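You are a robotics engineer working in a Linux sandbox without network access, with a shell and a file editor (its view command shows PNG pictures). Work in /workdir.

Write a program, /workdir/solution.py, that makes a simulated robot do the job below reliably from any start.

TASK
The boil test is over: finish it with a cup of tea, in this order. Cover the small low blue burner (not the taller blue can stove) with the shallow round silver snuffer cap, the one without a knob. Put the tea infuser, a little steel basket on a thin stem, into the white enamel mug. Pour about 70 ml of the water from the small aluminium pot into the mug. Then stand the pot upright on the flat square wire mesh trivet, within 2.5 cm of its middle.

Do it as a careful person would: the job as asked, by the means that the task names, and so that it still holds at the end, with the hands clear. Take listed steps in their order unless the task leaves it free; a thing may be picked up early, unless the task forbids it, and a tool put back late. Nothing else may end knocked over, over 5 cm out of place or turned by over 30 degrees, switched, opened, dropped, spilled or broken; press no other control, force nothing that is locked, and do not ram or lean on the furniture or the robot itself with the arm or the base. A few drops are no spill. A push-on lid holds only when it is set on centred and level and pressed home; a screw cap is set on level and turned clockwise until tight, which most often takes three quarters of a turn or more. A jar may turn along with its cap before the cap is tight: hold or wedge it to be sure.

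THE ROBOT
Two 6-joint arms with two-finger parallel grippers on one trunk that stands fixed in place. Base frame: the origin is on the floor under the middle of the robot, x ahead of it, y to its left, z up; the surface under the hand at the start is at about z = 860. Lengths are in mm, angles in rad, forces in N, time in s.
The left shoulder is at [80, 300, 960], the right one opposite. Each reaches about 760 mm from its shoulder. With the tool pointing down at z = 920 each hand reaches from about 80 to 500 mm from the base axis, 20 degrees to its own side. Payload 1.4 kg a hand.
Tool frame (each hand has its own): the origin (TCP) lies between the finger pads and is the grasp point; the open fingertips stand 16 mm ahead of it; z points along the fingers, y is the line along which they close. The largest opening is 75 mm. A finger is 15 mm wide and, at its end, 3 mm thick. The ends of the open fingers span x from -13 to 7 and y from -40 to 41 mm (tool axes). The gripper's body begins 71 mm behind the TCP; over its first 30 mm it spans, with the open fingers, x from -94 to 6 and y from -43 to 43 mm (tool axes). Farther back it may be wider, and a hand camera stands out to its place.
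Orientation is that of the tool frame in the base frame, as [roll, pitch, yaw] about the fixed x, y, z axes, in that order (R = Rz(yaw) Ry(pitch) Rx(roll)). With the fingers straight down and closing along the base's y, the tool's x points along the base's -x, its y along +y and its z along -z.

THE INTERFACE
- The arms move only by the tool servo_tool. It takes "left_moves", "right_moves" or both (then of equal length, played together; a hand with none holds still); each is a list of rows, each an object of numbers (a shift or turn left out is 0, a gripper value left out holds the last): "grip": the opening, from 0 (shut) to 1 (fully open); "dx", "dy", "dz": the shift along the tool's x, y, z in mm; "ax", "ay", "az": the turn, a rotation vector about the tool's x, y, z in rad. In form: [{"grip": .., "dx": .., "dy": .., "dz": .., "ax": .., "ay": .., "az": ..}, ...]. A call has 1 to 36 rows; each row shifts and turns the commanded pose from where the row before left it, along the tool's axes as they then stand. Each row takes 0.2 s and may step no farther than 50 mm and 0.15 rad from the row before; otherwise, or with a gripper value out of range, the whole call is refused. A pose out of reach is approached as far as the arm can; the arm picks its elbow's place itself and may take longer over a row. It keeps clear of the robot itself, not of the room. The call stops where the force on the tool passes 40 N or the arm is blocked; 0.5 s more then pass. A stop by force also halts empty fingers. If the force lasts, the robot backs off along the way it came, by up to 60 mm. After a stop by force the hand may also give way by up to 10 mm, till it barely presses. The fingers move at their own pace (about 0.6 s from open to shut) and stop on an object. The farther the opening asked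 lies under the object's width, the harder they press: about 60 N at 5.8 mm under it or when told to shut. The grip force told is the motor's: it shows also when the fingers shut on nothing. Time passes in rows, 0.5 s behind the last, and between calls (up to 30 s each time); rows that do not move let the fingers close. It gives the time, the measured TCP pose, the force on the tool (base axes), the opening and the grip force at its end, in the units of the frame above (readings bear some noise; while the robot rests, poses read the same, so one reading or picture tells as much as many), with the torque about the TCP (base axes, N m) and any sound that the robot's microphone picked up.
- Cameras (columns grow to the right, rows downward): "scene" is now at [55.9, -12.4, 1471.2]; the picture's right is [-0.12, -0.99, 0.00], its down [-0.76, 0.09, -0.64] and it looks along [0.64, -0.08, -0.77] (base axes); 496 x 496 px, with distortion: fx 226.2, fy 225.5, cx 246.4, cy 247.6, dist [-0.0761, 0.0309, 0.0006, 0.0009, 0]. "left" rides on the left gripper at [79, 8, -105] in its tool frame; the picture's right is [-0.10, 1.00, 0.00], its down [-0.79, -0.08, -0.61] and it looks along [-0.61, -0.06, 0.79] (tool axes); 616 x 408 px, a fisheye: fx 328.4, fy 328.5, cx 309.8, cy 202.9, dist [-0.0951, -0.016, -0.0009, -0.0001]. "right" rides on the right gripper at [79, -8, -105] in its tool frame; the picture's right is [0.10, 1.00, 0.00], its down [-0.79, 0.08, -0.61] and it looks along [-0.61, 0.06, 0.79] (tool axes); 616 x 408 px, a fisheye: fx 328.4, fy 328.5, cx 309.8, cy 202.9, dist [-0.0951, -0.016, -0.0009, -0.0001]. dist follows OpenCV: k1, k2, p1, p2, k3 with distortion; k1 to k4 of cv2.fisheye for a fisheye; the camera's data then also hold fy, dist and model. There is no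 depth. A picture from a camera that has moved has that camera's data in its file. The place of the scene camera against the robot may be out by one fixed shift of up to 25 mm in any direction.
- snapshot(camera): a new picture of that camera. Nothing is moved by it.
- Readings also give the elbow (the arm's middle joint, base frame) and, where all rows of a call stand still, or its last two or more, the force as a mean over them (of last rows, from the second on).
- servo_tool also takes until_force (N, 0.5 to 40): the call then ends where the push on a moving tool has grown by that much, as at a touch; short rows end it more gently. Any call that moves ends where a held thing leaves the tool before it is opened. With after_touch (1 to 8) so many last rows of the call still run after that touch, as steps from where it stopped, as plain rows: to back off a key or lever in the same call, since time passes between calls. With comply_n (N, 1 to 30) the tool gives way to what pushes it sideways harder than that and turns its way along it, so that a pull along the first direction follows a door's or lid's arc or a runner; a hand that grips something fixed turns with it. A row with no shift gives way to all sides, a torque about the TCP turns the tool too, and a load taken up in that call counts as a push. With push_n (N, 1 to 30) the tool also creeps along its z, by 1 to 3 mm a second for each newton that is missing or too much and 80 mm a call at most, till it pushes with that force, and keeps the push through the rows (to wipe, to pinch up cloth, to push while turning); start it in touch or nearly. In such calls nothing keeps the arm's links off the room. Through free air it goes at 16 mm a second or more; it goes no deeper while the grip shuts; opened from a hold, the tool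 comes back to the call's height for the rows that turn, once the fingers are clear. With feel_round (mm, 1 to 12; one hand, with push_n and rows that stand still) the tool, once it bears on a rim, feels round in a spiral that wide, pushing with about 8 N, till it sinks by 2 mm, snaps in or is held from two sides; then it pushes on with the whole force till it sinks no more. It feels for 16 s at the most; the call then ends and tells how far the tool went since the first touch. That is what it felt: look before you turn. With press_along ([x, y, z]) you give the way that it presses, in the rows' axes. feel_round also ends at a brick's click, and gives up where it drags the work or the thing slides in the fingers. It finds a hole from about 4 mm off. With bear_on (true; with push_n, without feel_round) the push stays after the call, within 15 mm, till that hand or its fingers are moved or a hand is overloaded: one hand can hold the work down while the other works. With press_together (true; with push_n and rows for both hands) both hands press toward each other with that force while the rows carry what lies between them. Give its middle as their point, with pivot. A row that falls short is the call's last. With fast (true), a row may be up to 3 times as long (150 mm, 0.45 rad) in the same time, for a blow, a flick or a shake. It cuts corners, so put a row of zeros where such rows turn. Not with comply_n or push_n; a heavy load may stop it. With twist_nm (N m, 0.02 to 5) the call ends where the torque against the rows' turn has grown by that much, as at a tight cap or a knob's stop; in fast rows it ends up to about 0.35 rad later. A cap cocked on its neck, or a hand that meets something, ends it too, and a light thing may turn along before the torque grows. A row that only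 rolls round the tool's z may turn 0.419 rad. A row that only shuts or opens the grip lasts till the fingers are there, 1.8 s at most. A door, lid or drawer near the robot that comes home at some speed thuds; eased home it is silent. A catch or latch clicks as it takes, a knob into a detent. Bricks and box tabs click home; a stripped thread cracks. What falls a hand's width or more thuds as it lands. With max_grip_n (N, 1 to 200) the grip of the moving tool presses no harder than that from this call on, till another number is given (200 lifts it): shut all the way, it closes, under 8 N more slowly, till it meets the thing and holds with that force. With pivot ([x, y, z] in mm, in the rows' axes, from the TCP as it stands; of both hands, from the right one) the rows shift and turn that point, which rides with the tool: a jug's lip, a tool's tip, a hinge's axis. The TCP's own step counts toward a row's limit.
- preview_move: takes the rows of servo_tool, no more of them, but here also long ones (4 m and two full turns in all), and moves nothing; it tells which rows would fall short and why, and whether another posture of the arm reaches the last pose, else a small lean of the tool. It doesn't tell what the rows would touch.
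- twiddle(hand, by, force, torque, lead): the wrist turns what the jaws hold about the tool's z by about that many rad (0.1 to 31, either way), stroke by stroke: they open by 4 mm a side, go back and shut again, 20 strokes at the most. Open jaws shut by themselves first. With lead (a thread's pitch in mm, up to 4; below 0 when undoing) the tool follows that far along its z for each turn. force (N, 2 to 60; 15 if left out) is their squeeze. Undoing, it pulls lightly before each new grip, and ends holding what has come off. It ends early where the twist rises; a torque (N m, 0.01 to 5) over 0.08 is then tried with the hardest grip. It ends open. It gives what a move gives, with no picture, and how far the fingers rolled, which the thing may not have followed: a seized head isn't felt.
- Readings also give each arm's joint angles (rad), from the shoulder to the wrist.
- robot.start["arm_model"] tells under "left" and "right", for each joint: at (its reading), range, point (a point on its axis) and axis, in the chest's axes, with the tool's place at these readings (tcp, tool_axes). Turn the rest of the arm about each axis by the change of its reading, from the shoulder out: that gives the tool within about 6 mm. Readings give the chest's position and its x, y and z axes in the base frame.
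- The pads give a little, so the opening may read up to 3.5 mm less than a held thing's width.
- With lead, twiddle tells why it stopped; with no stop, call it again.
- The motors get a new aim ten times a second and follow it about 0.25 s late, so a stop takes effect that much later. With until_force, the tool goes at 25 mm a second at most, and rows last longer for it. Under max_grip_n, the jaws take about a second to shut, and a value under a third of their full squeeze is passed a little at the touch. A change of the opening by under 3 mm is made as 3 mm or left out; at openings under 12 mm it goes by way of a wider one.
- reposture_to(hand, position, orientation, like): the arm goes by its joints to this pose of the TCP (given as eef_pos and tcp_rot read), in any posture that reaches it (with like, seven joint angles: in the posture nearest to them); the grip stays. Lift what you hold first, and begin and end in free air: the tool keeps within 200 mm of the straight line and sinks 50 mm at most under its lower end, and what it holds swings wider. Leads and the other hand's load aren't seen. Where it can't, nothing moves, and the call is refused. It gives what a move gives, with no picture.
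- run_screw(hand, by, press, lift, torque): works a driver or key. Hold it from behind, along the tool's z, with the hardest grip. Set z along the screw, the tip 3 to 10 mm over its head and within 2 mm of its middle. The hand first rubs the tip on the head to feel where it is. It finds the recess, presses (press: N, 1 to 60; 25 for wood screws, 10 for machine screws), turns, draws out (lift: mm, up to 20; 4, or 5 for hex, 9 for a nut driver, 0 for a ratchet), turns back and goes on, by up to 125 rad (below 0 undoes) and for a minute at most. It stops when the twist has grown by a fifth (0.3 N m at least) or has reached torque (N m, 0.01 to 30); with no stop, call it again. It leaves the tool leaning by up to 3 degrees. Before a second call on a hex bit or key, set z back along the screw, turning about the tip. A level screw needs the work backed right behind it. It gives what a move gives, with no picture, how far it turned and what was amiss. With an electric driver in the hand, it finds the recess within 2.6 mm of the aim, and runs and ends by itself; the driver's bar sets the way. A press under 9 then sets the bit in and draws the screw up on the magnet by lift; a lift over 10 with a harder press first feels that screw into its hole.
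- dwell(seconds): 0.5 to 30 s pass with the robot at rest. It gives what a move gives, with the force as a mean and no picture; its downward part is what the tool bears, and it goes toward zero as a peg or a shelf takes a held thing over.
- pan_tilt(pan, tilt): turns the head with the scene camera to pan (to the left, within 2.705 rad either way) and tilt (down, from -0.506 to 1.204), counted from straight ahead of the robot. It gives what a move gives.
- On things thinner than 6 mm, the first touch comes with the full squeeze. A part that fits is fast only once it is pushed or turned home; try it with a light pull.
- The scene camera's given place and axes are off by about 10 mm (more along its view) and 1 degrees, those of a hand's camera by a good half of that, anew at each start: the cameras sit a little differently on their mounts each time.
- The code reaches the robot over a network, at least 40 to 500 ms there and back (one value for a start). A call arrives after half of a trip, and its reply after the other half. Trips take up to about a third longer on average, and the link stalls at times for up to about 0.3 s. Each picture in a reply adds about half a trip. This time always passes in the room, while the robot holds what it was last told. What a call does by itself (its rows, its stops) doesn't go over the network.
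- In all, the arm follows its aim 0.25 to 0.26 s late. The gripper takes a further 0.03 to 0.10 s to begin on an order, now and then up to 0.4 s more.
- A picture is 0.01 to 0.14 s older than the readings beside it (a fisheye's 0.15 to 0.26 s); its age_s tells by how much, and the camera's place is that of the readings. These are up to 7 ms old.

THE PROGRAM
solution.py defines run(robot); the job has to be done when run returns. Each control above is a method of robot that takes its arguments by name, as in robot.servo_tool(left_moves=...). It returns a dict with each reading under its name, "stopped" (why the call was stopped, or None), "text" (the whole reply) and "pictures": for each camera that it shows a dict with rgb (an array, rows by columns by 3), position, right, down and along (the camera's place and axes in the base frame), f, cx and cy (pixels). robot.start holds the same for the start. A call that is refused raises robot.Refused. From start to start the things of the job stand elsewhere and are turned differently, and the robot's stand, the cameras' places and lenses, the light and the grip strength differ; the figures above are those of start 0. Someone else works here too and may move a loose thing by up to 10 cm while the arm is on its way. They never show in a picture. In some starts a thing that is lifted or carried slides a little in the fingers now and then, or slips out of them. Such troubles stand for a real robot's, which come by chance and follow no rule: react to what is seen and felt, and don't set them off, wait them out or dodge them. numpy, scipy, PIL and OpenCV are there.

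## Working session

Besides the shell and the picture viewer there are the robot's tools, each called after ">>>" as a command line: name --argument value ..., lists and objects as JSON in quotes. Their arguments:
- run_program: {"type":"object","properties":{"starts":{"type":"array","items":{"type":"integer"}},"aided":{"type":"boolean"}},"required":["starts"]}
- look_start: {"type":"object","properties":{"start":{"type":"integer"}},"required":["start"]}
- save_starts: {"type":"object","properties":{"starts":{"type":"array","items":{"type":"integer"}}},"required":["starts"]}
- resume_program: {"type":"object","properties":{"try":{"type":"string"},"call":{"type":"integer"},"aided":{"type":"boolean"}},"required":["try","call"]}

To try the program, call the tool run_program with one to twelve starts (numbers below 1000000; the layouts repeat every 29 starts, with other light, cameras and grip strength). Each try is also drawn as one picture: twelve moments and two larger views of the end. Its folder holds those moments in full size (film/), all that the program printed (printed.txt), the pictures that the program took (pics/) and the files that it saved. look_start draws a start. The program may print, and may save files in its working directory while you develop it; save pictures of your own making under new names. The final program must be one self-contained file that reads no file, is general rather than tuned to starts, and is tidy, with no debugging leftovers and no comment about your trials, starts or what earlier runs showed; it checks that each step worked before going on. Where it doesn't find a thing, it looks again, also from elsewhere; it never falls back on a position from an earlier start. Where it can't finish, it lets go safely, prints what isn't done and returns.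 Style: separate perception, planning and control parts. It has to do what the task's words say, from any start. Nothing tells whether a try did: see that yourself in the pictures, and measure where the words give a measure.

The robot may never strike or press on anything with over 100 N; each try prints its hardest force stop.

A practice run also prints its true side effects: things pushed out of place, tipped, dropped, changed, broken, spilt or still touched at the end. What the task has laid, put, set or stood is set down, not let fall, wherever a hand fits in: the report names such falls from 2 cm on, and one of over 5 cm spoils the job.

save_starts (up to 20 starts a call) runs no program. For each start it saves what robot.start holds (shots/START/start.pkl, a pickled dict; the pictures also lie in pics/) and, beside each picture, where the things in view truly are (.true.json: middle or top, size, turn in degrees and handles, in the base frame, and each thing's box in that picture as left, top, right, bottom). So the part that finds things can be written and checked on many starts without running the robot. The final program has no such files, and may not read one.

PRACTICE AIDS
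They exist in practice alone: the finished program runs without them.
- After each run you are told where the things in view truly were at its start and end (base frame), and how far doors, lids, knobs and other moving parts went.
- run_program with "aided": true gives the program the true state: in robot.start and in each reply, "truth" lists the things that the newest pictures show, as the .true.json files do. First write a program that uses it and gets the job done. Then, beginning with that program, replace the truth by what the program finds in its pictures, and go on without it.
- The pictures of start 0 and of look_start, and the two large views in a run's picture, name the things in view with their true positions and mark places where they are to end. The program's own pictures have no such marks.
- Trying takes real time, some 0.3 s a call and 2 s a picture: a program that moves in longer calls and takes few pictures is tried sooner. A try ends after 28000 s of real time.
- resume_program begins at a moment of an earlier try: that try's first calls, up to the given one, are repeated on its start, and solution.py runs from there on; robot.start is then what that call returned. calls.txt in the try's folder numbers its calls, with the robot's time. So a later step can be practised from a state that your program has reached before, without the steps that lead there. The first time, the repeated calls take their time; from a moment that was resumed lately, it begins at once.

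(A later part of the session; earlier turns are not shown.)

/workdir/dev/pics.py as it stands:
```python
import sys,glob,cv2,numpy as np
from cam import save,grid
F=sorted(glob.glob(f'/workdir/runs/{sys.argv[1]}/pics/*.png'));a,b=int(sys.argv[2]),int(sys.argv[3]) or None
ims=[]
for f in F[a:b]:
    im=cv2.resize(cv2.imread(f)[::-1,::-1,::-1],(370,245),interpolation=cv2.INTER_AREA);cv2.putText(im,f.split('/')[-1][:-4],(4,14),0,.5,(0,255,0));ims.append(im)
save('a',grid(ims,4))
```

View /workdir/view/a.png

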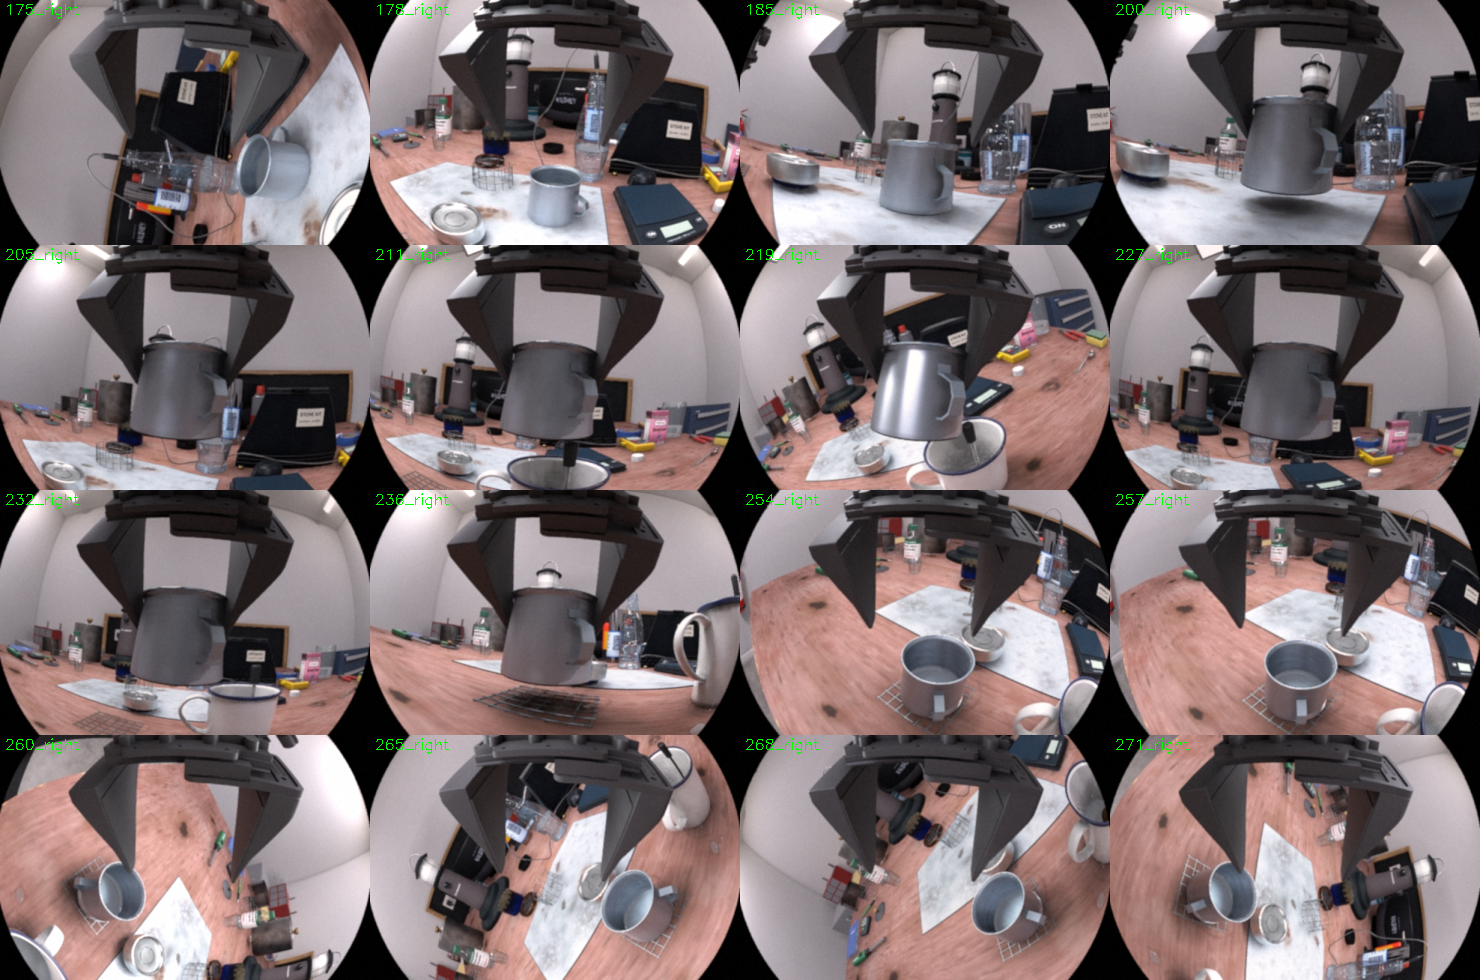

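>>> run_program --starts '[70,71,72,73]'

```text
start 70: the program ran to its end; ended at 423 s after 217 calls; force stops 0; side effects: none; picture: runs/052_start70/film.png
truly, at the start (base frame, mm): silver snuffer cap middle [718.0, 174.0, 871.0], turned -71.0 degrees; small blue burner middle [677.0, 38.0, 873.0], turned 7.0 degrees; steel tea infuser middle [605.0, 0.0, 912.0], turned 113.0 degrees; enamel mug middle [498.0, -242.0, 900.0], turned -170.0 degrees; aluminium pot middle [678.0, -67.0, 891.0], turned 89.0 degrees; mesh trivet top top [545.0, 30.0, 862.0], turned -90.0 degrees; square mesh trivet middle [545.0, 30.0, 861.0], turned -90.0 degrees; lighter trigger middle [667.0, 490.0, 881.0], slid to -0.0 (shut 0.0, open 3.0); green long lighter middle [669.0, 463.0, 870.0], turned -86.0 degrees; aluminium pot lid middle [795.0, 405.0, 870.0], turned -90.0 degrees; teaspoon middle [655.0, -500.0, 867.0], turned -87.0 degrees; stopwatch start button middle [767.0, 492.0, 878.0], slid to -0.0 (shut 0.0, open 2.0); aluminium heat sheet middle [744.0, 30.0, 861.0], turned -90.0 degrees; stopwatch reset button middle [772.0, 515.0, 878.0], slid to -0.0 (shut 0.0, open 2.0); scale tare button middle [743.0, -265.0, 876.0], slid to -0.0 (shut 0.0, open 2.0); grey stopwatch middle [785.0, 500.0, 868.0], turned -102.0 degrees
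truly, at the end (base frame, mm): silver snuffer cap middle [675.0, 36.0, 879.0], turned -101.0 degrees; small blue burner middle [677.0, 38.0, 873.0], turned 7.0 degrees; steel tea infuser middle [500.0, -242.0, 916.0], turned 91.0 degrees; enamel mug middle [498.0, -242.0, 900.0], turned -170.0 degrees; aluminium pot middle [540.0, 28.0, 891.0], turned 102.0 degrees; mesh trivet top top [545.0, 30.0, 862.0], turned -90.0 degrees; teaspoon middle [655.0, -500.0, 867.0], turned -87.0 degrees; green long lighter middle [669.0, 463.0, 870.0], turned -86.0 degrees
truly, parts that move: lighter trigger slides from 0 (shut) to 3 (open) mm: -0 at the start, -0 to -0 on the way, -0 at the end; stopwatch start button slides from 0 (shut) to 2 (open) mm: -0 at the start, -0 to -0 on the way, -0 at the end; stopwatch reset button slides from 0 (shut) to 2 (open) mm: -0 at the start, -0 to -0 on the way, -0 at the end; scale tare button slides from 0 (shut) to 2 (open) mm: -0 at the start, -0 to -0 on the way, -0 at the end; scale power button slides from 0 (shut) to 2 (open) mm: -0 at the start, -0 to -0 on the way, -0 at the end
Done, with about 73 ml in the mug

start 71: the program ran to its end; ended at 552 s after 237 calls; force stops 0; side effects: none; picture: runs/052_start71/film.png
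truly, at the start (base frame, mm): silver snuffer cap middle [627.0, 94.0, 871.0], turned -139.0 degrees; small blue burner middle [650.0, -5.0, 873.0], turned -90.0 degrees; steel tea infuser middle [467.0, 88.0, 912.0], turned -52.0 degrees; enamel mug middle [538.0, -280.0, 900.0], turned 95.0 degrees; aluminium pot middle [645.0, -108.0, 891.0], turned 100.0 degrees; mesh trivet top top [495.0, -20.0, 862.0], turned -90.0 degrees; lighter trigger middle [617.0, 440.0, 881.0], slid to -0.0 (shut 0.0, open 3.0); green long lighter middle [619.0, 413.0, 870.0], turned -86.0 degrees; scale tare button middle [693.0, -315.0, 876.0], slid to -0.0 (shut 0.0, open 2.0); square mesh trivet middle [495.0, -20.0, 861.0], turned -90.0 degrees; teaspoon middle [605.0, -550.0, 867.0], turned -87.0 degrees; black digital scale middle [736.0, -257.0, 869.0], turned -74.0 degrees; stopwatch start button middle [717.0, 442.0, 878.0], slid to -0.0 (shut 0.0, open 2.0); aluminium pot lid middle [745.0, 355.0, 870.0], turned -90.0 degrees; white bottle cap middle [740.0, -395.0, 867.0], turned -90.0 degrees; stopwatch reset button middle [722.0, 465.0, 878.0], slid to -0.0 (shut 0.0, open 2.0)
truly, at the end (base frame, mm): silver snuffer cap middle [649.0, -6.0, 879.0], turned -161.0 degrees; small blue burner middle [650.0, -5.0, 873.0], turned -90.0 degrees; steel tea infuser middle [527.0, -294.0, 916.0], turned -95.0 degrees; enamel mug middle [538.0, -280.0, 900.0], turned 95.0 degrees; aluminium pot middle [494.0, -21.0, 891.0], turned 115.0 degrees; mesh trivet top top [495.0, -20.0, 862.0], turned -90.0 degrees; lighter trigger middle [617.0, 440.0, 881.0], slid to -0.0 (shut 0.0, open 3.0); green long lighter middle [619.0, 413.0, 870.0], turned -86.0 degrees; teaspoon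 middle [605.0, -550.0, 867.0], turned -87.0 degrees; scale power button middle [669.0, -232.0, 876.0], slid to -0.0 (shut 0.0, open 2.0)
truly, parts that move: lighter trigger slides from 0 (shut) to 3 (open) mm: -0 at the start, -0 to -0 on the way, -0 at the end; scale tare button slides from 0 (shut) to 2 (open) mm: -0 at the start, -0 to -0 on the way, -0 at the end; stopwatch start button slides from 0 (shut) to 2 (open) mm: -0 at the start, -0 to -0 on the way, -0 at the end; stopwatch reset button slides from 0 (shut) to 2 (open) mm: -0 at the start, -0 to -0 on the way, -0 at the end; scale power button slides from 0 (shut) to 2 (open) mm: -0 at the start, -0 to -0 on the way, -0 at the end; thermometer power button slides from 0 (shut) to 2 (open) mm: -0 at the start, -0 to -0 on the way, -0 at the end
Done, with about 63 ml in the mug

start 72: the program ran to its end; ended at 424 s after 216 calls; force stops 0; side effects: none; picture: runs/052_start72/film.png
truly, at the start (base frame, mm): silver snuffer cap middle [605.0, 100.0, 871.0], turned -156.0 degrees; small blue burner middle [606.0, -8.0, 873.0], turned -84.0 degrees; steel tea infuser middle [482.0, 40.0, 912.0], turned 85.0 degrees; enamel mug middle [388.0, -198.0, 900.0], turned 31.0 degrees; aluminium pot middle [683.0, -88.0, 891.0], turned -88.0 degrees; mesh trivet top top [495.0, -20.0, 862.0], turned -90.0 degrees; scale power button middle [669.0, -232.0, 876.0], slid to -0.0 (shut 0.0, open 2.0); scale tare button middle [693.0, -315.0, 876.0], slid to -0.0 (shut 0.0, open 2.0); black digital scale middle [736.0, -257.0, 869.0], turned -74.0 degrees; white bottle cap middle [740.0, -395.0, 867.0], turned -90.0 degrees; green long lighter middle [619.0, 413.0, 870.0],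 turned -86.0 degrees; square mesh trivet middle [495.0, -20.0, 861.0], turned -90.0 degrees; teaspoon middle [605.0, -550.0, 867.0], turned -87.0 degrees; aluminium heat sheet middle [694.0, -20.0, 861.0], turned -90.0 degrees; aluminium pot lid middle [745.0, 355.0, 870.0], turned -90.0 degrees; dark weighing dish middle [853.0, -231.0, 875.0], turned -90.0 degrees
truly, at the end (base frame, mm): silver snuffer cap middle [606.0, -10.0, 879.0], turned -175.0 degrees; small blue burner middle [606.0, -8.0, 873.0], turned -84.0 degrees; steel tea infuser middle [365.0, -209.0, 916.0], turned 62.0 degrees; enamel mug middle [388.0, -198.0, 900.0], turned 31.0 degrees; aluminium pot middle [499.0, -19.0, 891.0], turned -72.0 degrees; mesh trivet top top [495.0, -20.0, 862.0], turned -90.0 degrees; green long lighter middle [619.0, 413.0, 870.0], turned -86.0 degrees; teaspoon middle [605.0, -550.0, 867.0], turned -87.0 degrees
truly, parts that move: scale power button slides from 0 (shut) to 2 (open) mm: -0 at the start, -0 to -0 on the way, -0 at the end; scale tare button slides from 0 (shut) to 2 (open) mm: -0 at the start, -0 to -0 on the way, -0 at the end; thermometer power button slides from 0 (shut) to 2 (open) mm: -0 at the start, -0 to -0 on the way, -0 at the end; stopwatch start button slides from 0 (shut) to 2 (open) mm: -0 at the start, -0 to -0 on the way, -0 at the end; lighter trigger slides from 0 (shut) to 3 (open) mm: -0 at the start, -0 to -0 on the way, -0 at the end; stopwatch reset button slides from 0 (shut) to 2 (open) mm: -0 at the start, -0 to -0 on the way, -0 at the end
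Done, with about 66 ml in the mug

start 73: the program ran to its end; ended at 457 s after 222 calls; force stops 0; side effects: none; picture: runs/052_start73/film.png
truly, at the start (base frame, mm): silver snuffer cap middle [611.0, 130.0, 871.0], turned -5.0 degrees; small blue burner middle [608.0, 26.0, 873.0], turned -170.0 degrees; steel tea infuser middle [439.0, 204.0, 912.0], turned 114.0 degrees; enamel mug middle [449.0, -183.0, 900.0], turned -1.0 degrees; aluminium pot middle [684.0, -92.0, 891.0], turned -123.0 degrees; mesh trivet top top [495.0, -20.0, 862.0], turned -90.0 degrees; green long lighter middle [619.0, 413.0, 870.0], turned -86.0 degrees; scale power button middle [669.0, -232.0, 876.0], slid to -0.0 (shut 0.0, open 2.0); scale tare button middle [693.0, -315.0, 876.0], slid to -0.0 (shut 0.0, open 2.0); square mesh trivet middle [495.0, -20.0, 861.0], turned -90.0 degrees; teaspoon middle [605.0, -550.0, 867.0], turned -87.0 degrees; black digital scale middle [736.0, -257.0, 869.0], turned -74.0 degrees; stopwatch start button middle [717.0, 442.0, 878.0], slid to -0.0 (shut 0.0, open 2.0); aluminium pot lid middle [745.0, 355.0, 870.0], turned -90.0 degrees; white bottle cap middle [740.0, -395.0, 867.0], turned -90.0 degrees; stopwatch reset button middle [722.0, 465.0, 878.0], slid to -0.0 (shut 0.0, open 2.0)
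truly, at the end (base frame, mm): silver snuffer cap middle [608.0, 30.0, 879.0], turned -24.0 degrees; small blue burner middle [608.0, 26.0, 873.0], turned -170.0 degrees; steel tea infuser middle [418.0, -189.0, 916.0], turned 78.0 degrees; enamel mug middle [449.0, -183.0, 900.0], turned -1.0 degrees; aluminium pot middle [500.0, -22.0, 891.0], turned -104.0 degrees; mesh trivet top top [495.0, -20.0, 862.0], turned -90.0 degrees; lighter trigger middle [617.0, 440.0, 881.0], slid to -0.0 (shut 0.0, open 3.0); green long lighter middle [619.0, 413.0, 870.0], turned -86.0 degrees; teaspoon middle [605.0, -550.0, 867.0], turned -87.0 degrees
truly, parts that move: scale power button slides from 0 (shut) to 2 (open) mm: -0 at the start, -0 to -0 on the way, -0 at the end; scale tare button slides from 0 (shut) to 2 (open) mm: -0 at the start, -0 to -0 on the way, -0 at the end; stopwatch start button slides from 0 (shut) to 2 (open) mm: -0 at the start, -0 to -0 on the way, -0 at the end; stopwatch reset button slides from 0 (shut) to 2 (open) mm: -0 at the start, -0 to -0 on the way, -0 at the end; lighter trigger slides from 0 (shut) to 3 (open) mm: -0 at the start, -0 to -0 on the way, -0 at the end
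Done, with about 72 ml in the mug
```

>>> run_program --starts '[2,4,25,43]'

```text
start 2: the program ran to its end; ended at 443 s after 219 calls; force stops 0; side effects: none; picture: runs/053_start2/film.png
truly, at the start (base frame, mm): silver snuffer cap middle [693.0, 229.0, 871.0], turned -57.0 degrees; small blue burner middle [656.0, 140.0, 873.0], turned 167.0 degrees; steel tea infuser middle [499.0, 216.0, 912.0], turned 125.0 degrees; enamel mug middle [513.0, -174.0, 900.0], turned 161.0 degrees; aluminium pot middle [664.0, -11.0, 891.0], turned -83.0 degrees; mesh trivet top top [495.0, 80.0, 862.0], turned -90.0 degrees; square mesh trivet middle [495.0, 80.0, 861.0], turned -90.0 degrees; teaspoon middle [605.0, -450.0, 867.0], turned -87.0 degrees; scale tare button middle [693.0, -215.0, 876.0], slid to -0.0 (shut 0.0, open 2.0); scale power button middle [669.0, -132.0, 876.0], slid to -0.0 (shut 0.0, open 2.0); lighter trigger middle [617.0, 540.0, 881.0], slid to -0.0 (shut 0.0, open 3.0); green long lighter middle [619.0, 513.0, 870.0], turned -86.0 degrees; white bottle cap middle [740.0, -295.0, 867.0], turned -90.0 degrees; aluminium heat sheet middle [694.0, 80.0, 861.0], turned -90.0 degrees; black digital scale middle [736.0, -157.0, 869.0], turned -74.0 degrees; aluminium pot lid middle [745.0, 455.0, 870.0], turned -90.0 degrees
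truly, at the end (base frame, mm): silver snuffer cap middle [658.0, 139.0, 879.0], turned -35.0 degrees; small blue burner middle [656.0, 140.0, 873.0], turned 167.0 degrees; steel tea infuser middle [513.0, -178.0, 916.0], turned 88.0 degrees; enamel mug middle [513.0, -174.0, 900.0], turned 161.0 degrees; aluminium pot middle [499.0, 81.0, 891.0], turned -67.0 degrees; teaspoon middle [605.0, -450.0, 867.0], turned -87.0 degrees; green long lighter middle [619.0, 513.0, 870.0], turned -86.0 degrees; sponge middle [640.0, -615.0, 876.0]; square mesh trivet middle [495.0, 80.0, 861.0], turned -90.0 degrees
truly, parts that move: scale tare button slides from 0 (shut) to 2 (open) mm: -0 at the start, -0 to -0 on the way, -0 at the end; scale power button slides from 0 (shut) to 2 (open) mm: -0 at the start, -0 to -0 on the way, -0 at the end; lighter trigger slides from 0 (shut) to 3 (open) mm: -0 at the start, -0 to -0 on the way, -0 at the end; stopwatch start button slides from 0 (shut) to 2 (open) mm: -0 at the start, -0 to -0 on the way, -0 at the end; thermometer power button slides from 0 (shut) to 2 (open) mm: -0 at the start, -0 to -0 on the way, -0 at the end
Done, with about 68 ml in the mug

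start 4: the program ran to its end; ended at 538 s after 267 calls; force stops 0; side effects: none; picture: runs/053_start4/film.png
truly, at the start (base frame, mm): silver snuffer cap middle [626.0, 174.0, 871.0], turned -172.0 degrees; small blue burner middle [628.0, 45.0, 873.0], turned -80.0 degrees; steel tea infuser middle [382.0, 184.0, 912.0], turned -81.0 degrees; enamel mug middle [440.0, -160.0, 900.0], turned -108.0 degrees; aluminium pot middle [720.0, -56.0, 891.0], turned -17.0 degrees; mesh trivet top top [495.0, 30.0, 862.0], turned -90.0 degrees; square mesh trivet middle [495.0, 30.0, 861.0], turned -90.0 degrees; lighter trigger middle [617.0, 490.0, 881.0], slid to -0.0 (shut 0.0, open 3.0); scale power button middle [669.0, -182.0, 876.0], slid to -0.0 (shut 0.0, open 2.0); scale tare button middle [693.0, -265.0, 876.0], slid to -0.0 (shut 0.0, open 2.0); green long lighter middle [619.0, 463.0, 870.0], turned -86.0 degrees; teaspoon middle [605.0, -500.0, 867.0], turned -87.0 degrees; white bottle cap middle [740.0, -345.0, 867.0], turned -90.0 degrees; black digital scale middle [736.0, -207.0, 869.0], turned -74.0 degrees; aluminium pot lid middle [745.0, 405.0, 870.0], turned -90.0 degrees; stopwatch start button middle [717.0, 492.0, 878.0], slid to -0.0 (shut 0.0, open 2.0)
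truly, at the end (base frame, mm): silver snuffer cap middle [628.0, 45.0, 879.0], turned 177.0 degrees; small blue burner middle [628.0, 45.0, 873.0], turned -79.0 degrees; steel tea infuser middle [428.0, -151.0, 916.0], turned -114.0 degrees; enamel mug middle [440.0, -160.0, 900.0], turned -108.0 degrees; aluminium pot middle [496.0, 37.0, 891.0], turned 47.0 degrees; mesh trivet top top [495.0, 30.0, 862.0], turned -90.0 degrees; lighter trigger middle [617.0, 490.0, 881.0], slid to -0.0 (shut 0.0, open 3.0); teaspoon middle [605.0, -500.0, 867.0], turned -87.0 degrees; green long lighter middle [619.0, 463.0, 870.0], turned -86.0 degrees; sponge middle [640.0, -665.0, 876.0]
truly, parts that move: lighter trigger slides from 0 (shut) to 3 (open) mm: -0 at the start, -0 to -0 on the way, -0 at the end; scale power button slides from 0 (shut) to 2 (open) mm: -0 at the start, -0 to -0 on the way, -0 at the end; scale tare button slides from 0 (shut) to 2 (open) mm: -0 at the start, -0 to -0 on the way, -0 at the end; stopwatch start button slides from 0 (shut) to 2 (open) mm: -0 at the start, -0 to -0 on the way, -0 at the end; stopwatch reset button slides from 0 (shut) to 2 (open) mm: -0 at the start, -0 to -0 on the way, -0 at the end
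Done, with about 65 ml in the mug

start 25: the program ran to its end; ended at 534 s after 251 calls; force stops 0; side effects: none; picture: runs/053_start25/film.png
truly, at the start (base frame, mm): silver snuffer cap middle [680.0, 168.0, 871.0], turned -71.0 degrees; small blue burner middle [687.0, 82.0, 873.0], turned -114.0 degrees; steel tea infuser middle [485.0, 232.0, 912.0], turned 49.0 degrees; enamel mug middle [558.0, -264.0, 900.0], turned -4.0 degrees; aluminium pot middle [694.0, -59.0, 891.0], turned 92.0 degrees; mesh trivet top top [545.0, 30.0, 862.0], turned -90.0 degrees; scale power button middle [719.0, -182.0, 876.0], slid to -0.0 (shut 0.0, open 2.0); teaspoon middle [655.0, -500.0, 867.0], turned -87.0 degrees; scale tare button middle [743.0, -265.0, 876.0], slid to -0.0 (shut 0.0, open 2.0); square mesh trivet middle [545.0, 30.0, 861.0], turned -90.0 degrees; white bottle cap middle [790.0, -345.0, 867.0], turned -90.0 degrees; black digital scale middle [786.0, -207.0, 869.0], turned -74.0 degrees; lighter trigger middle [667.0, 490.0, 881.0], slid to -0.0 (shut 0.0, open 3.0); green long lighter middle [669.0, 463.0, 870.0], turned -86.0 degrees
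truly, at the end (base frame, mm): silver snuffer cap middle [687.0, 81.0, 879.0], turned -58.0 degrees; small blue burner middle [687.0, 82.0, 873.0], turned -114.0 degrees; steel tea infuser middle [527.0, -263.0, 916.0], turned -22.0 degrees; enamel mug middle [558.0, -264.0, 900.0], turned -4.0 degrees; aluminium pot middle [540.0, 28.0, 891.0], turned 107.0 degrees; mesh trivet top top [545.0, 30.0, 862.0], turned -90.0 degrees; teaspoon middle [655.0, -500.0, 867.0], turned -87.0 degrees; green long lighter middle [669.0, 463.0, 870.0], turned -86.0 degrees
truly, parts that move: scale power button slides from 0 (shut) to 2 (open) mm: -0 at the start, -0 to -0 on the way, -0 at the end; scale tare button slides from 0 (shut) to 2 (open) mm: -0 at the start, -0 to -0 on the way, -0 at the end; lighter trigger slides from 0 (shut) to 3 (open) mm: -0 at the start, -0 to -0 on the way, -0 at the end; stopwatch start button slides from 0 (shut) to 2 (open) mm: -0 at the start, -0 to -0 on the way, -0 at the end; stopwatch reset button slides from 0 (shut) to 2 (open) mm: -0 at the start, -0 to -0 on the way, -0 at the end; thermometer power button slides from 0 (shut) to 2 (open) mm: -0 at the start, -0 to -0 on the way, -0 at the end; thermometer unit button slides from 0 (shut) to 2 (open) mm: -0 at the start, -0 to -0 on the way, -0 at the end
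Done, with about 70 ml in the mug

start 43: the program ran to its end; ended at 681 s after 311 calls; force stops 0; side effects: none; picture: runs/053_start43/film.png
truly, at the start (base frame, mm): silver snuffer cap middle [605.0, 100.0, 871.0], turned -156.0 degrees; small blue burner middle [606.0, -8.0, 873.0], turned -84.0 degrees; steel tea infuser middle [482.0, 40.0, 912.0], turned 85.0 degrees; enamel mug middle [388.0, -198.0, 900.0], turned 31.0 degrees; aluminium pot middle [683.0, -88.0, 891.0], turned -88.0 degrees; mesh trivet top top [495.0, -20.0, 862.0], turned -90.0 degrees; scale power button middle [669.0, -232.0, 876.0], slid to -0.0 (shut 0.0, open 2.0); black digital scale middle [736.0, -257.0, 869.0], turned -74.0 degrees; white bottle cap middle [740.0, -395.0, 867.0], turned -90.0 degrees; green long lighter middle [619.0, 413.0, 870.0], turned -86.0 degrees; square mesh trivet middle [495.0, -20.0, 861.0], turned -90.0 degrees; teaspoon middle [605.0, -550.0, 867.0], turned -87.0 degrees; aluminium heat sheet middle [694.0, -20.0, 861.0], turned -90.0 degrees; aluminium pot lid middle [745.0, 355.0, 870.0], turned -90.0 degrees; dark weighing dish middle [853.0, -231.0, 875.0], turned -90.0 degrees; grey stopwatch middle [735.0, 450.0, 868.0], turned -102.0 degrees
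truly, at the end (base frame, mm): silver snuffer cap middle [604.0, -7.0, 879.0], turned -174.0 degrees; small blue burner middle [606.0, -8.0, 873.0], turned -84.0 degrees; steel tea infuser middle [358.0, -212.0, 916.0], turned 62.0 degrees; enamel mug middle [388.0, -198.0, 900.0], turned 31.0 degrees; aluminium pot middle [501.0, -15.0, 891.0], turned -55.0 degrees; mesh trivet top top [495.0, -20.0, 862.0], turned -90.0 degrees; green long lighter middle [619.0, 413.0, 870.0], turned -86.0 degrees; teaspoon middle [605.0, -550.0, 867.0], turned -87.0 degrees
truly, parts that move: scale power button slides from 0 (shut) to 2 (open) mm: -0 at the start, -0 to -0 on the way, -0 at the end; thermometer power button slides from 0 (shut) to 2 (open) mm: -0 at the start, -0 to -0 on the way, -0 at the end; scale tare button slides from 0 (shut) to 2 (open) mm: -0 at the start, -0 to -0 on the way, -0 at the end; stopwatch start button slides from 0 (shut) to 2 (open) mm: -0 at the start, -0 to -0 on the way, -0 at the end; thermometer unit button slides from 0 (shut) to 2 (open) mm: -0 at the start, -0 to -0 on the way, -0 at the end; lighter trigger slides from 0 (shut) to 3 (open) mm: -0 at the start, -0 to -0 on the way, -0 at the end; stopwatch reset button slides from 0 (shut) to 2 (open) mm: -0 at the start, -0 to -0 on the way, -0 at the end
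Trying again: the pot has slid in the fingers
Trying again: the right arm stopped: stopped in row 5 (right hand): the held thing left the tool; the commanded pose is now the measured one
Done, with about 71 ml in the mug
```

```bash
cd /workdir/dev; python3 pics.py 053_start43 -34 -18
```

```text
(no output)
```

View /workdir/view/a.png

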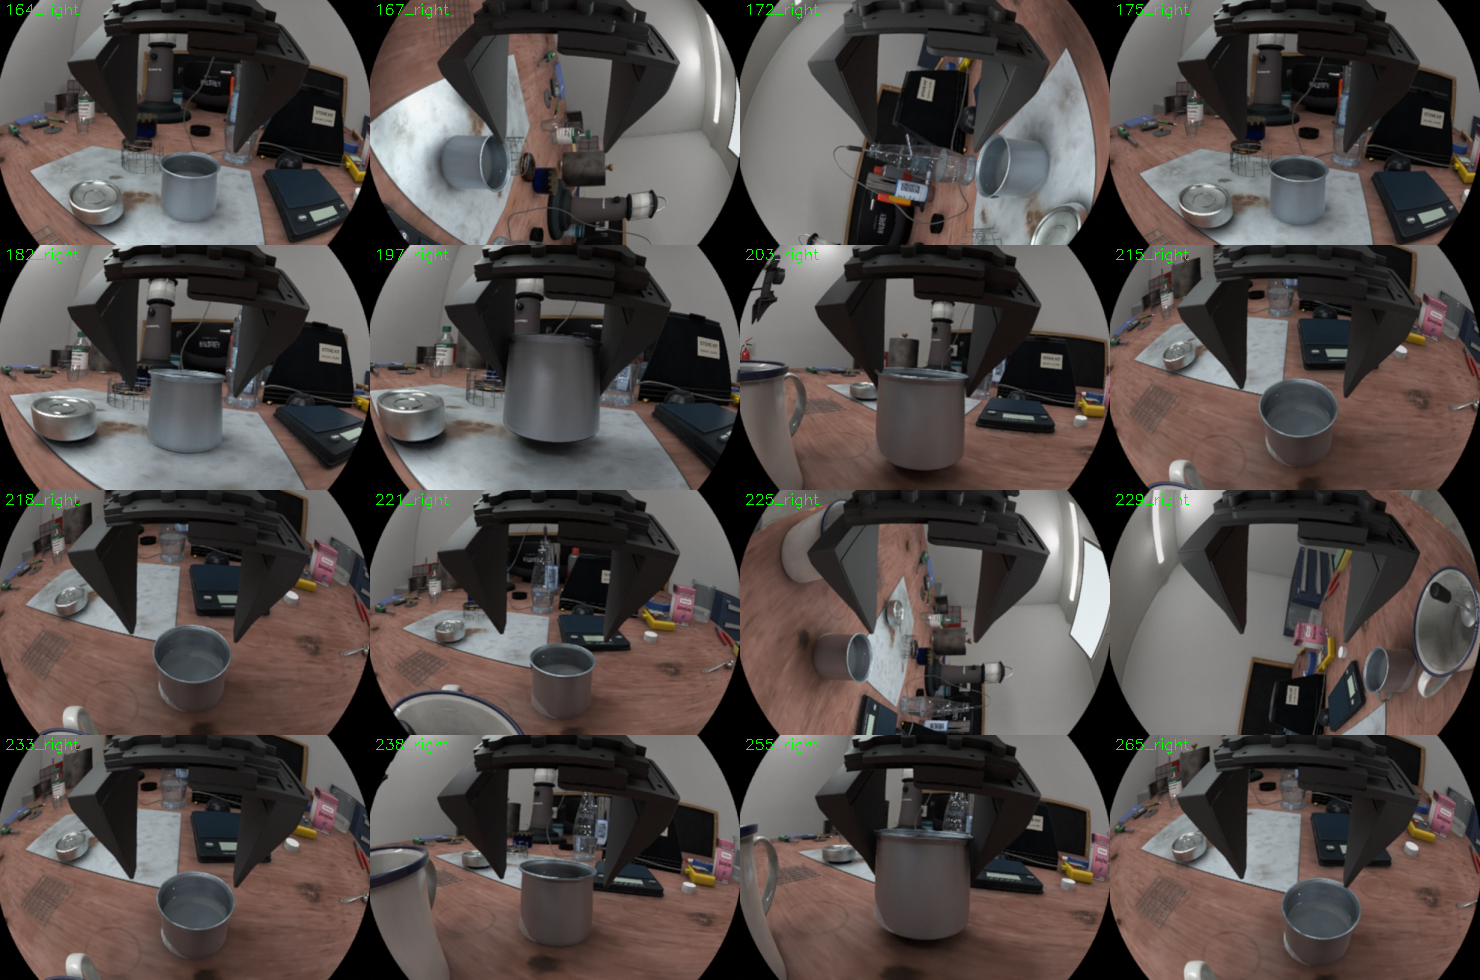

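```bash
cd /workdir; cmp solution.py dev/old/final_050.py && echo same; wc -l solution.py; ls runs | tail -5
```

```text
same
1932 solution.py
052_start73
053_start2
053_start25
053_start4
053_start43
```

>>> run_program --starts '[74,75,77,78]'

```text
start 74: the program ran to its end; ended at 549 s after 256 calls; force stops 0; side effects: none; picture: runs/054_start74/film.png
truly, at the start (base frame, mm): silver snuffer cap middle [649.0, 166.0, 871.0], turned 80.0 degrees; small blue burner middle [615.0, 61.0, 873.0], turned -170.0 degrees; steel tea infuser middle [549.0, 176.0, 912.0], turned 80.0 degrees; enamel mug middle [367.0, -210.0, 900.0], turned -156.0 degrees; aluminium pot middle [704.0, -54.0, 891.0], turned 56.0 degrees; mesh trivet top top [495.0, 30.0, 862.0], turned -90.0 degrees; scale tare button middle [693.0, -265.0, 876.0], slid to -0.0 (shut 0.0, open 2.0); scale power button middle [669.0, -182.0, 876.0], slid to -0.0 (shut 0.0, open 2.0); teaspoon middle [605.0, -500.0, 867.0], turned -87.0 degrees; white bottle cap middle [740.0, -345.0, 867.0], turned -90.0 degrees; black digital scale middle [736.0, -207.0, 869.0], turned -74.0 degrees; square mesh trivet middle [495.0, 30.0, 861.0], turned -90.0 degrees; green long lighter middle [619.0, 463.0, 870.0], turned -86.0 degrees; thermometer unit button middle [847.0, -415.0, 888.0], slid to -0.0 (shut 0.0, open 2.0); aluminium pot lid middle [745.0, 405.0, 870.0], turned -90.0 degrees; dark weighing dish middle [853.0, -181.0, 875.0], turned -90.0 degrees
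truly, at the end (base frame, mm): silver snuffer cap middle [614.0, 61.0, 879.0], turned 70.0 degrees; small blue burner middle [615.0, 61.0, 873.0], turned -170.0 degrees; steel tea infuser middle [363.0, -209.0, 916.0], turned 28.0 degrees; enamel mug middle [367.0, -210.0, 900.0], turned -156.0 degrees; aluminium pot middle [493.0, 31.0, 891.0], turned 73.0 degrees; mesh trivet top top [495.0, 30.0, 862.0], turned -90.0 degrees; teaspoon middle [605.0, -500.0, 867.0], turned -87.0 degrees; green long lighter middle [619.0, 463.0, 870.0], turned -86.0 degrees
truly, parts that move: scale tare button slides from 0 (shut) to 2 (open) mm: -0 at the start, -0 to -0 on the way, -0 at the end; scale power button slides from 0 (shut) to 2 (open) mm: -0 at the start, -0 to -0 on the way, -0 at the end; thermometer unit button slides from 0 (shut) to 2 (open) mm: -0 at the start, -0 to -0 on the way, -0 at the end; lighter trigger slides from 0 (shut) to 3 (open) mm: -0 at the start, -0 to -0 on the way, -0 at the end; stopwatch start button slides from 0 (shut) to 2 (open) mm: -0 at the start, -0 to -0 on the way, -0 at the end; stopwatch reset button slides from 0 (shut) to 2 (open) mm: -0 at the start, -0 to -0 on the way, -0 at the end
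Done, with about 67 ml in the mug

start 75: the program ran to its end; ended at 570 s after 297 calls; force stops 0; side effects: none; picture: runs/054_start75/film.png
truly, at the start (base frame, mm): silver snuffer cap middle [632.0, 180.0, 871.0], turned 20.0 degrees; small blue burner middle [619.0, 71.0, 873.0], turned 68.0 degrees; steel tea infuser middle [484.0, 238.0, 912.0], turned 171.0 degrees; enamel mug middle [436.0, -175.0, 900.0], turned 162.0 degrees; aluminium pot middle [727.0, 8.0, 891.0], turned 74.0 degrees; mesh trivet top top [495.0, 80.0, 862.0], turned -90.0 degrees; teaspoon middle [605.0, -450.0, 867.0], turned -87.0 degrees; square mesh trivet middle [495.0, 80.0, 861.0], turned -90.0 degrees; scale tare button middle [693.0, -215.0, 876.0], slid to -0.0 (shut 0.0, open 2.0); scale power button middle [669.0, -132.0, 876.0], slid to -0.0 (shut 0.0, open 2.0); white bottle cap middle [740.0, -295.0, 867.0], turned -90.0 degrees; black digital scale middle [736.0, -157.0, 869.0], turned -74.0 degrees; lighter trigger middle [617.0, 540.0, 881.0], slid to -0.0 (shut 0.0, open 3.0); sponge middle [640.0, -615.0, 876.0]; green long lighter middle [619.0, 513.0, 870.0], turned -86.0 degrees; aluminium heat sheet middle [694.0, 80.0, 861.0], turned -90.0 degrees
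truly, at the end (base frame, mm): silver snuffer cap middle [619.0, 70.0, 879.0], turned 4.0 degrees; small blue burner middle [619.0, 71.0, 873.0], turned 68.0 degrees; steel tea infuser middle [439.0, -184.0, 916.0], turned 128.0 degrees; enamel mug middle [436.0, -175.0, 900.0], turned 162.0 degrees; aluminium pot middle [491.0, 80.0, 891.0], turned 88.0 degrees; mesh trivet top top [495.0, 80.0, 862.0], turned -90.0 degrees; teaspoon middle [605.0, -450.0, 867.0], turned -87.0 degrees; green long lighter middle [619.0, 513.0, 870.0], turned -86.0 degrees; sponge middle [640.0, -615.0, 876.0]; square mesh trivet middle [495.0, 80.0, 861.0], turned -90.0 degrees
truly, parts that move: scale tare button slides from 0 (shut) to 2 (open) mm: -0 at the start, -0 to -0 on the way, -0 at the end; scale power button slides from 0 (shut) to 2 (open) mm: -0 at the start, -0 to -0 on the way, -0 at the end; lighter trigger slides from 0 (shut) to 3 (open) mm: -0 at the start, -0 to -0 on the way, -0 at the end; stopwatch start button slides from 0 (shut) to 2 (open) mm: -0 at the start, -0 to -0 on the way, -0 at the end; thermometer power button slides from 0 (shut) to 2 (open) mm: -0 at the start, -0 to -0 on the way, -0 at the end
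Trying again: the snuffer cap isn't in the hand
Done, with about 72 ml in the mug

start 77: the program ran to its end; ended at 544 s after 228 calls; force stops 0; side effects: none; picture: runs/054_start77/film.png
truly, at the start (base frame, mm): silver snuffer cap middle [624.0, 100.0, 871.0], turned -115.0 degrees; small blue burner middle [621.0, -18.0, 873.0], turned -91.0 degrees; steel tea infuser middle [514.0, 172.0, 912.0], turned 93.0 degrees; enamel mug middle [441.0, -284.0, 900.0], turned 117.0 degrees; aluminium pot middle [723.0, -111.0, 891.0], turned -100.0 degrees; mesh trivet top top [495.0, -20.0, 862.0], turned -90.0 degrees; green long lighter middle [619.0, 413.0, 870.0], turned -86.0 degrees; square mesh trivet middle [495.0, -20.0, 861.0], turned -90.0 degrees; stopwatch start button middle [717.0, 442.0, 878.0], slid to -0.0 (shut 0.0, open 2.0); aluminium pot lid middle [745.0, 355.0, 870.0], turned -90.0 degrees; stopwatch reset button middle [722.0, 465.0, 878.0], slid to -0.0 (shut 0.0, open 2.0); scale power button middle [669.0, -232.0, 876.0], slid to -0.0 (shut 0.0, open 2.0); grey stopwatch middle [735.0, 450.0, 868.0], turned -102.0 degrees; scale tare button middle [693.0, -315.0, 876.0], slid to -0.0 (shut 0.0, open 2.0); small measuring cup middle [795.0, 255.0, 880.0], turned -70.0 degrees; teaspoon middle [605.0, -550.0, 867.0], turned -87.0 degrees
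truly, at the end (base frame, mm): silver snuffer cap middle [619.0, -14.0, 879.0], turned -160.0 degrees; small blue burner middle [622.0, -19.0, 873.0], turned -91.0 degrees; steel tea infuser middle [435.0, -294.0, 916.0], turned 48.0 degrees; enamel mug middle [441.0, -284.0, 900.0], turned 117.0 degrees; aluminium pot middle [500.0, -22.0, 891.0], turned -85.0 degrees; mesh trivet top top [495.0, -20.0, 862.0], turned -90.0 degrees; lighter trigger middle [617.0, 440.0, 881.0], slid to -0.0 (shut 0.0, open 3.0); green long lighter middle [619.0, 413.0, 870.0], turned -86.0 degrees; teaspoon middle [605.0, -550.0, 867.0], turned -87.0 degrees
truly, parts that move: stopwatch start button slides from 0 (shut) to 2 (open) mm: -0 at the start, -0 to -0 on the way, -0 at the end; stopwatch reset button slides from 0 (shut) to 2 (open) mm: -0 at the start, -0 to -0 on the way, -0 at the end; scale power button slides from 0 (shut) to 2 (open) mm: -0 at the start, -0 to -0 on the way, -0 at the end; scale tare button slides from 0 (shut) to 2 (open) mm: -0 at the start, -0 to -0 on the way, -0 at the end; lighter trigger slides from 0 (shut) to 3 (open) mm: -0 at the start, -0 to -0 on the way, -0 at the end
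Done, with about 69 ml in the mug

start 78: the program ran to its end; ended at 516 s after 260 calls; force stops 0; side effects: none; picture: runs/054_start78/film.png
truly, at the start (base frame, mm): silver snuffer cap middle [710.0, 168.0, 871.0], turned 115.0 degrees; small blue burner middle [696.0, 71.0, 873.0], turned 174.0 degrees; steel tea infuser middle [473.0, 160.0, 912.0], turned 150.0 degrees; enamel mug middle [550.0, -205.0, 900.0], turned -154.0 degrees; aluminium pot middle [697.0, -47.0, 891.0], turned 178.0 degrees; mesh trivet top top [545.0, 30.0, 862.0], turned -90.0 degrees; square mesh trivet middle [545.0, 30.0, 861.0], turned -90.0 degrees; green long lighter middle [669.0, 463.0, 870.0], turned -86.0 degrees; teaspoon middle [655.0, -500.0, 867.0], turned -87.0 degrees; scale power button middle [719.0, -182.0, 876.0], slid to -0.0 (shut 0.0, open 2.0); scale tare button middle [743.0, -265.0, 876.0], slid to -0.0 (shut 0.0, open 2.0); white bottle cap middle [790.0, -345.0, 867.0], turned -90.0 degrees; black digital scale middle [786.0, -207.0, 869.0], turned -74.0 degrees; aluminium pot lid middle [795.0, 405.0, 870.0], turned -90.0 degrees; stopwatch start button middle [767.0, 492.0, 878.0], slid to -0.0 (shut 0.0, open 2.0); aluminium heat sheet middle [744.0, 30.0, 861.0], turned -90.0 degrees
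truly, at the end (base frame, mm): silver snuffer cap middle [697.0, 68.0, 879.0], turned 107.0 degrees; small blue burner middle [695.0, 71.0, 873.0], turned 174.0 degrees; steel tea infuser middle [543.0, -202.0, 916.0], turned 112.0 degrees; enamel mug middle [550.0, -205.0, 900.0], turned -154.0 degrees; aluminium pot middle [551.0, 26.0, 891.0], turned -134.0 degrees; mesh trivet top top [545.0, 30.0, 862.0], turned -90.0 degrees; teaspoon middle [655.0, -500.0, 867.0], turned -87.0 degrees; lighter trigger middle [667.0, 490.0, 881.0], slid to -0.0 (shut 0.0, open 3.0); green long lighter middle [669.0, 463.0, 870.0], turned -86.0 degrees
truly, parts that move: scale power button slides from 0 (shut) to 2 (open) mm: -0 at the start, -0 to -0 on the way, -0 at the end; scale tare button slides from 0 (shut) to 2 (open) mm: -0 at the start, -0 to -0 on the way, -0 at the end; stopwatch start button slides from 0 (shut) to 2 (open) mm: -0 at the start, -0 to -0 on the way, -0 at the end; stopwatch reset button slides from 0 (shut) to 2 (open) mm: -0 at the start, -0 to -0 on the way, -0 at the end; lighter trigger slides from 0 (shut) to 3 (open) mm: -0 at the start, -0 to -0 on the way, -0 at the end
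Done, with about 72 ml in the mug
```

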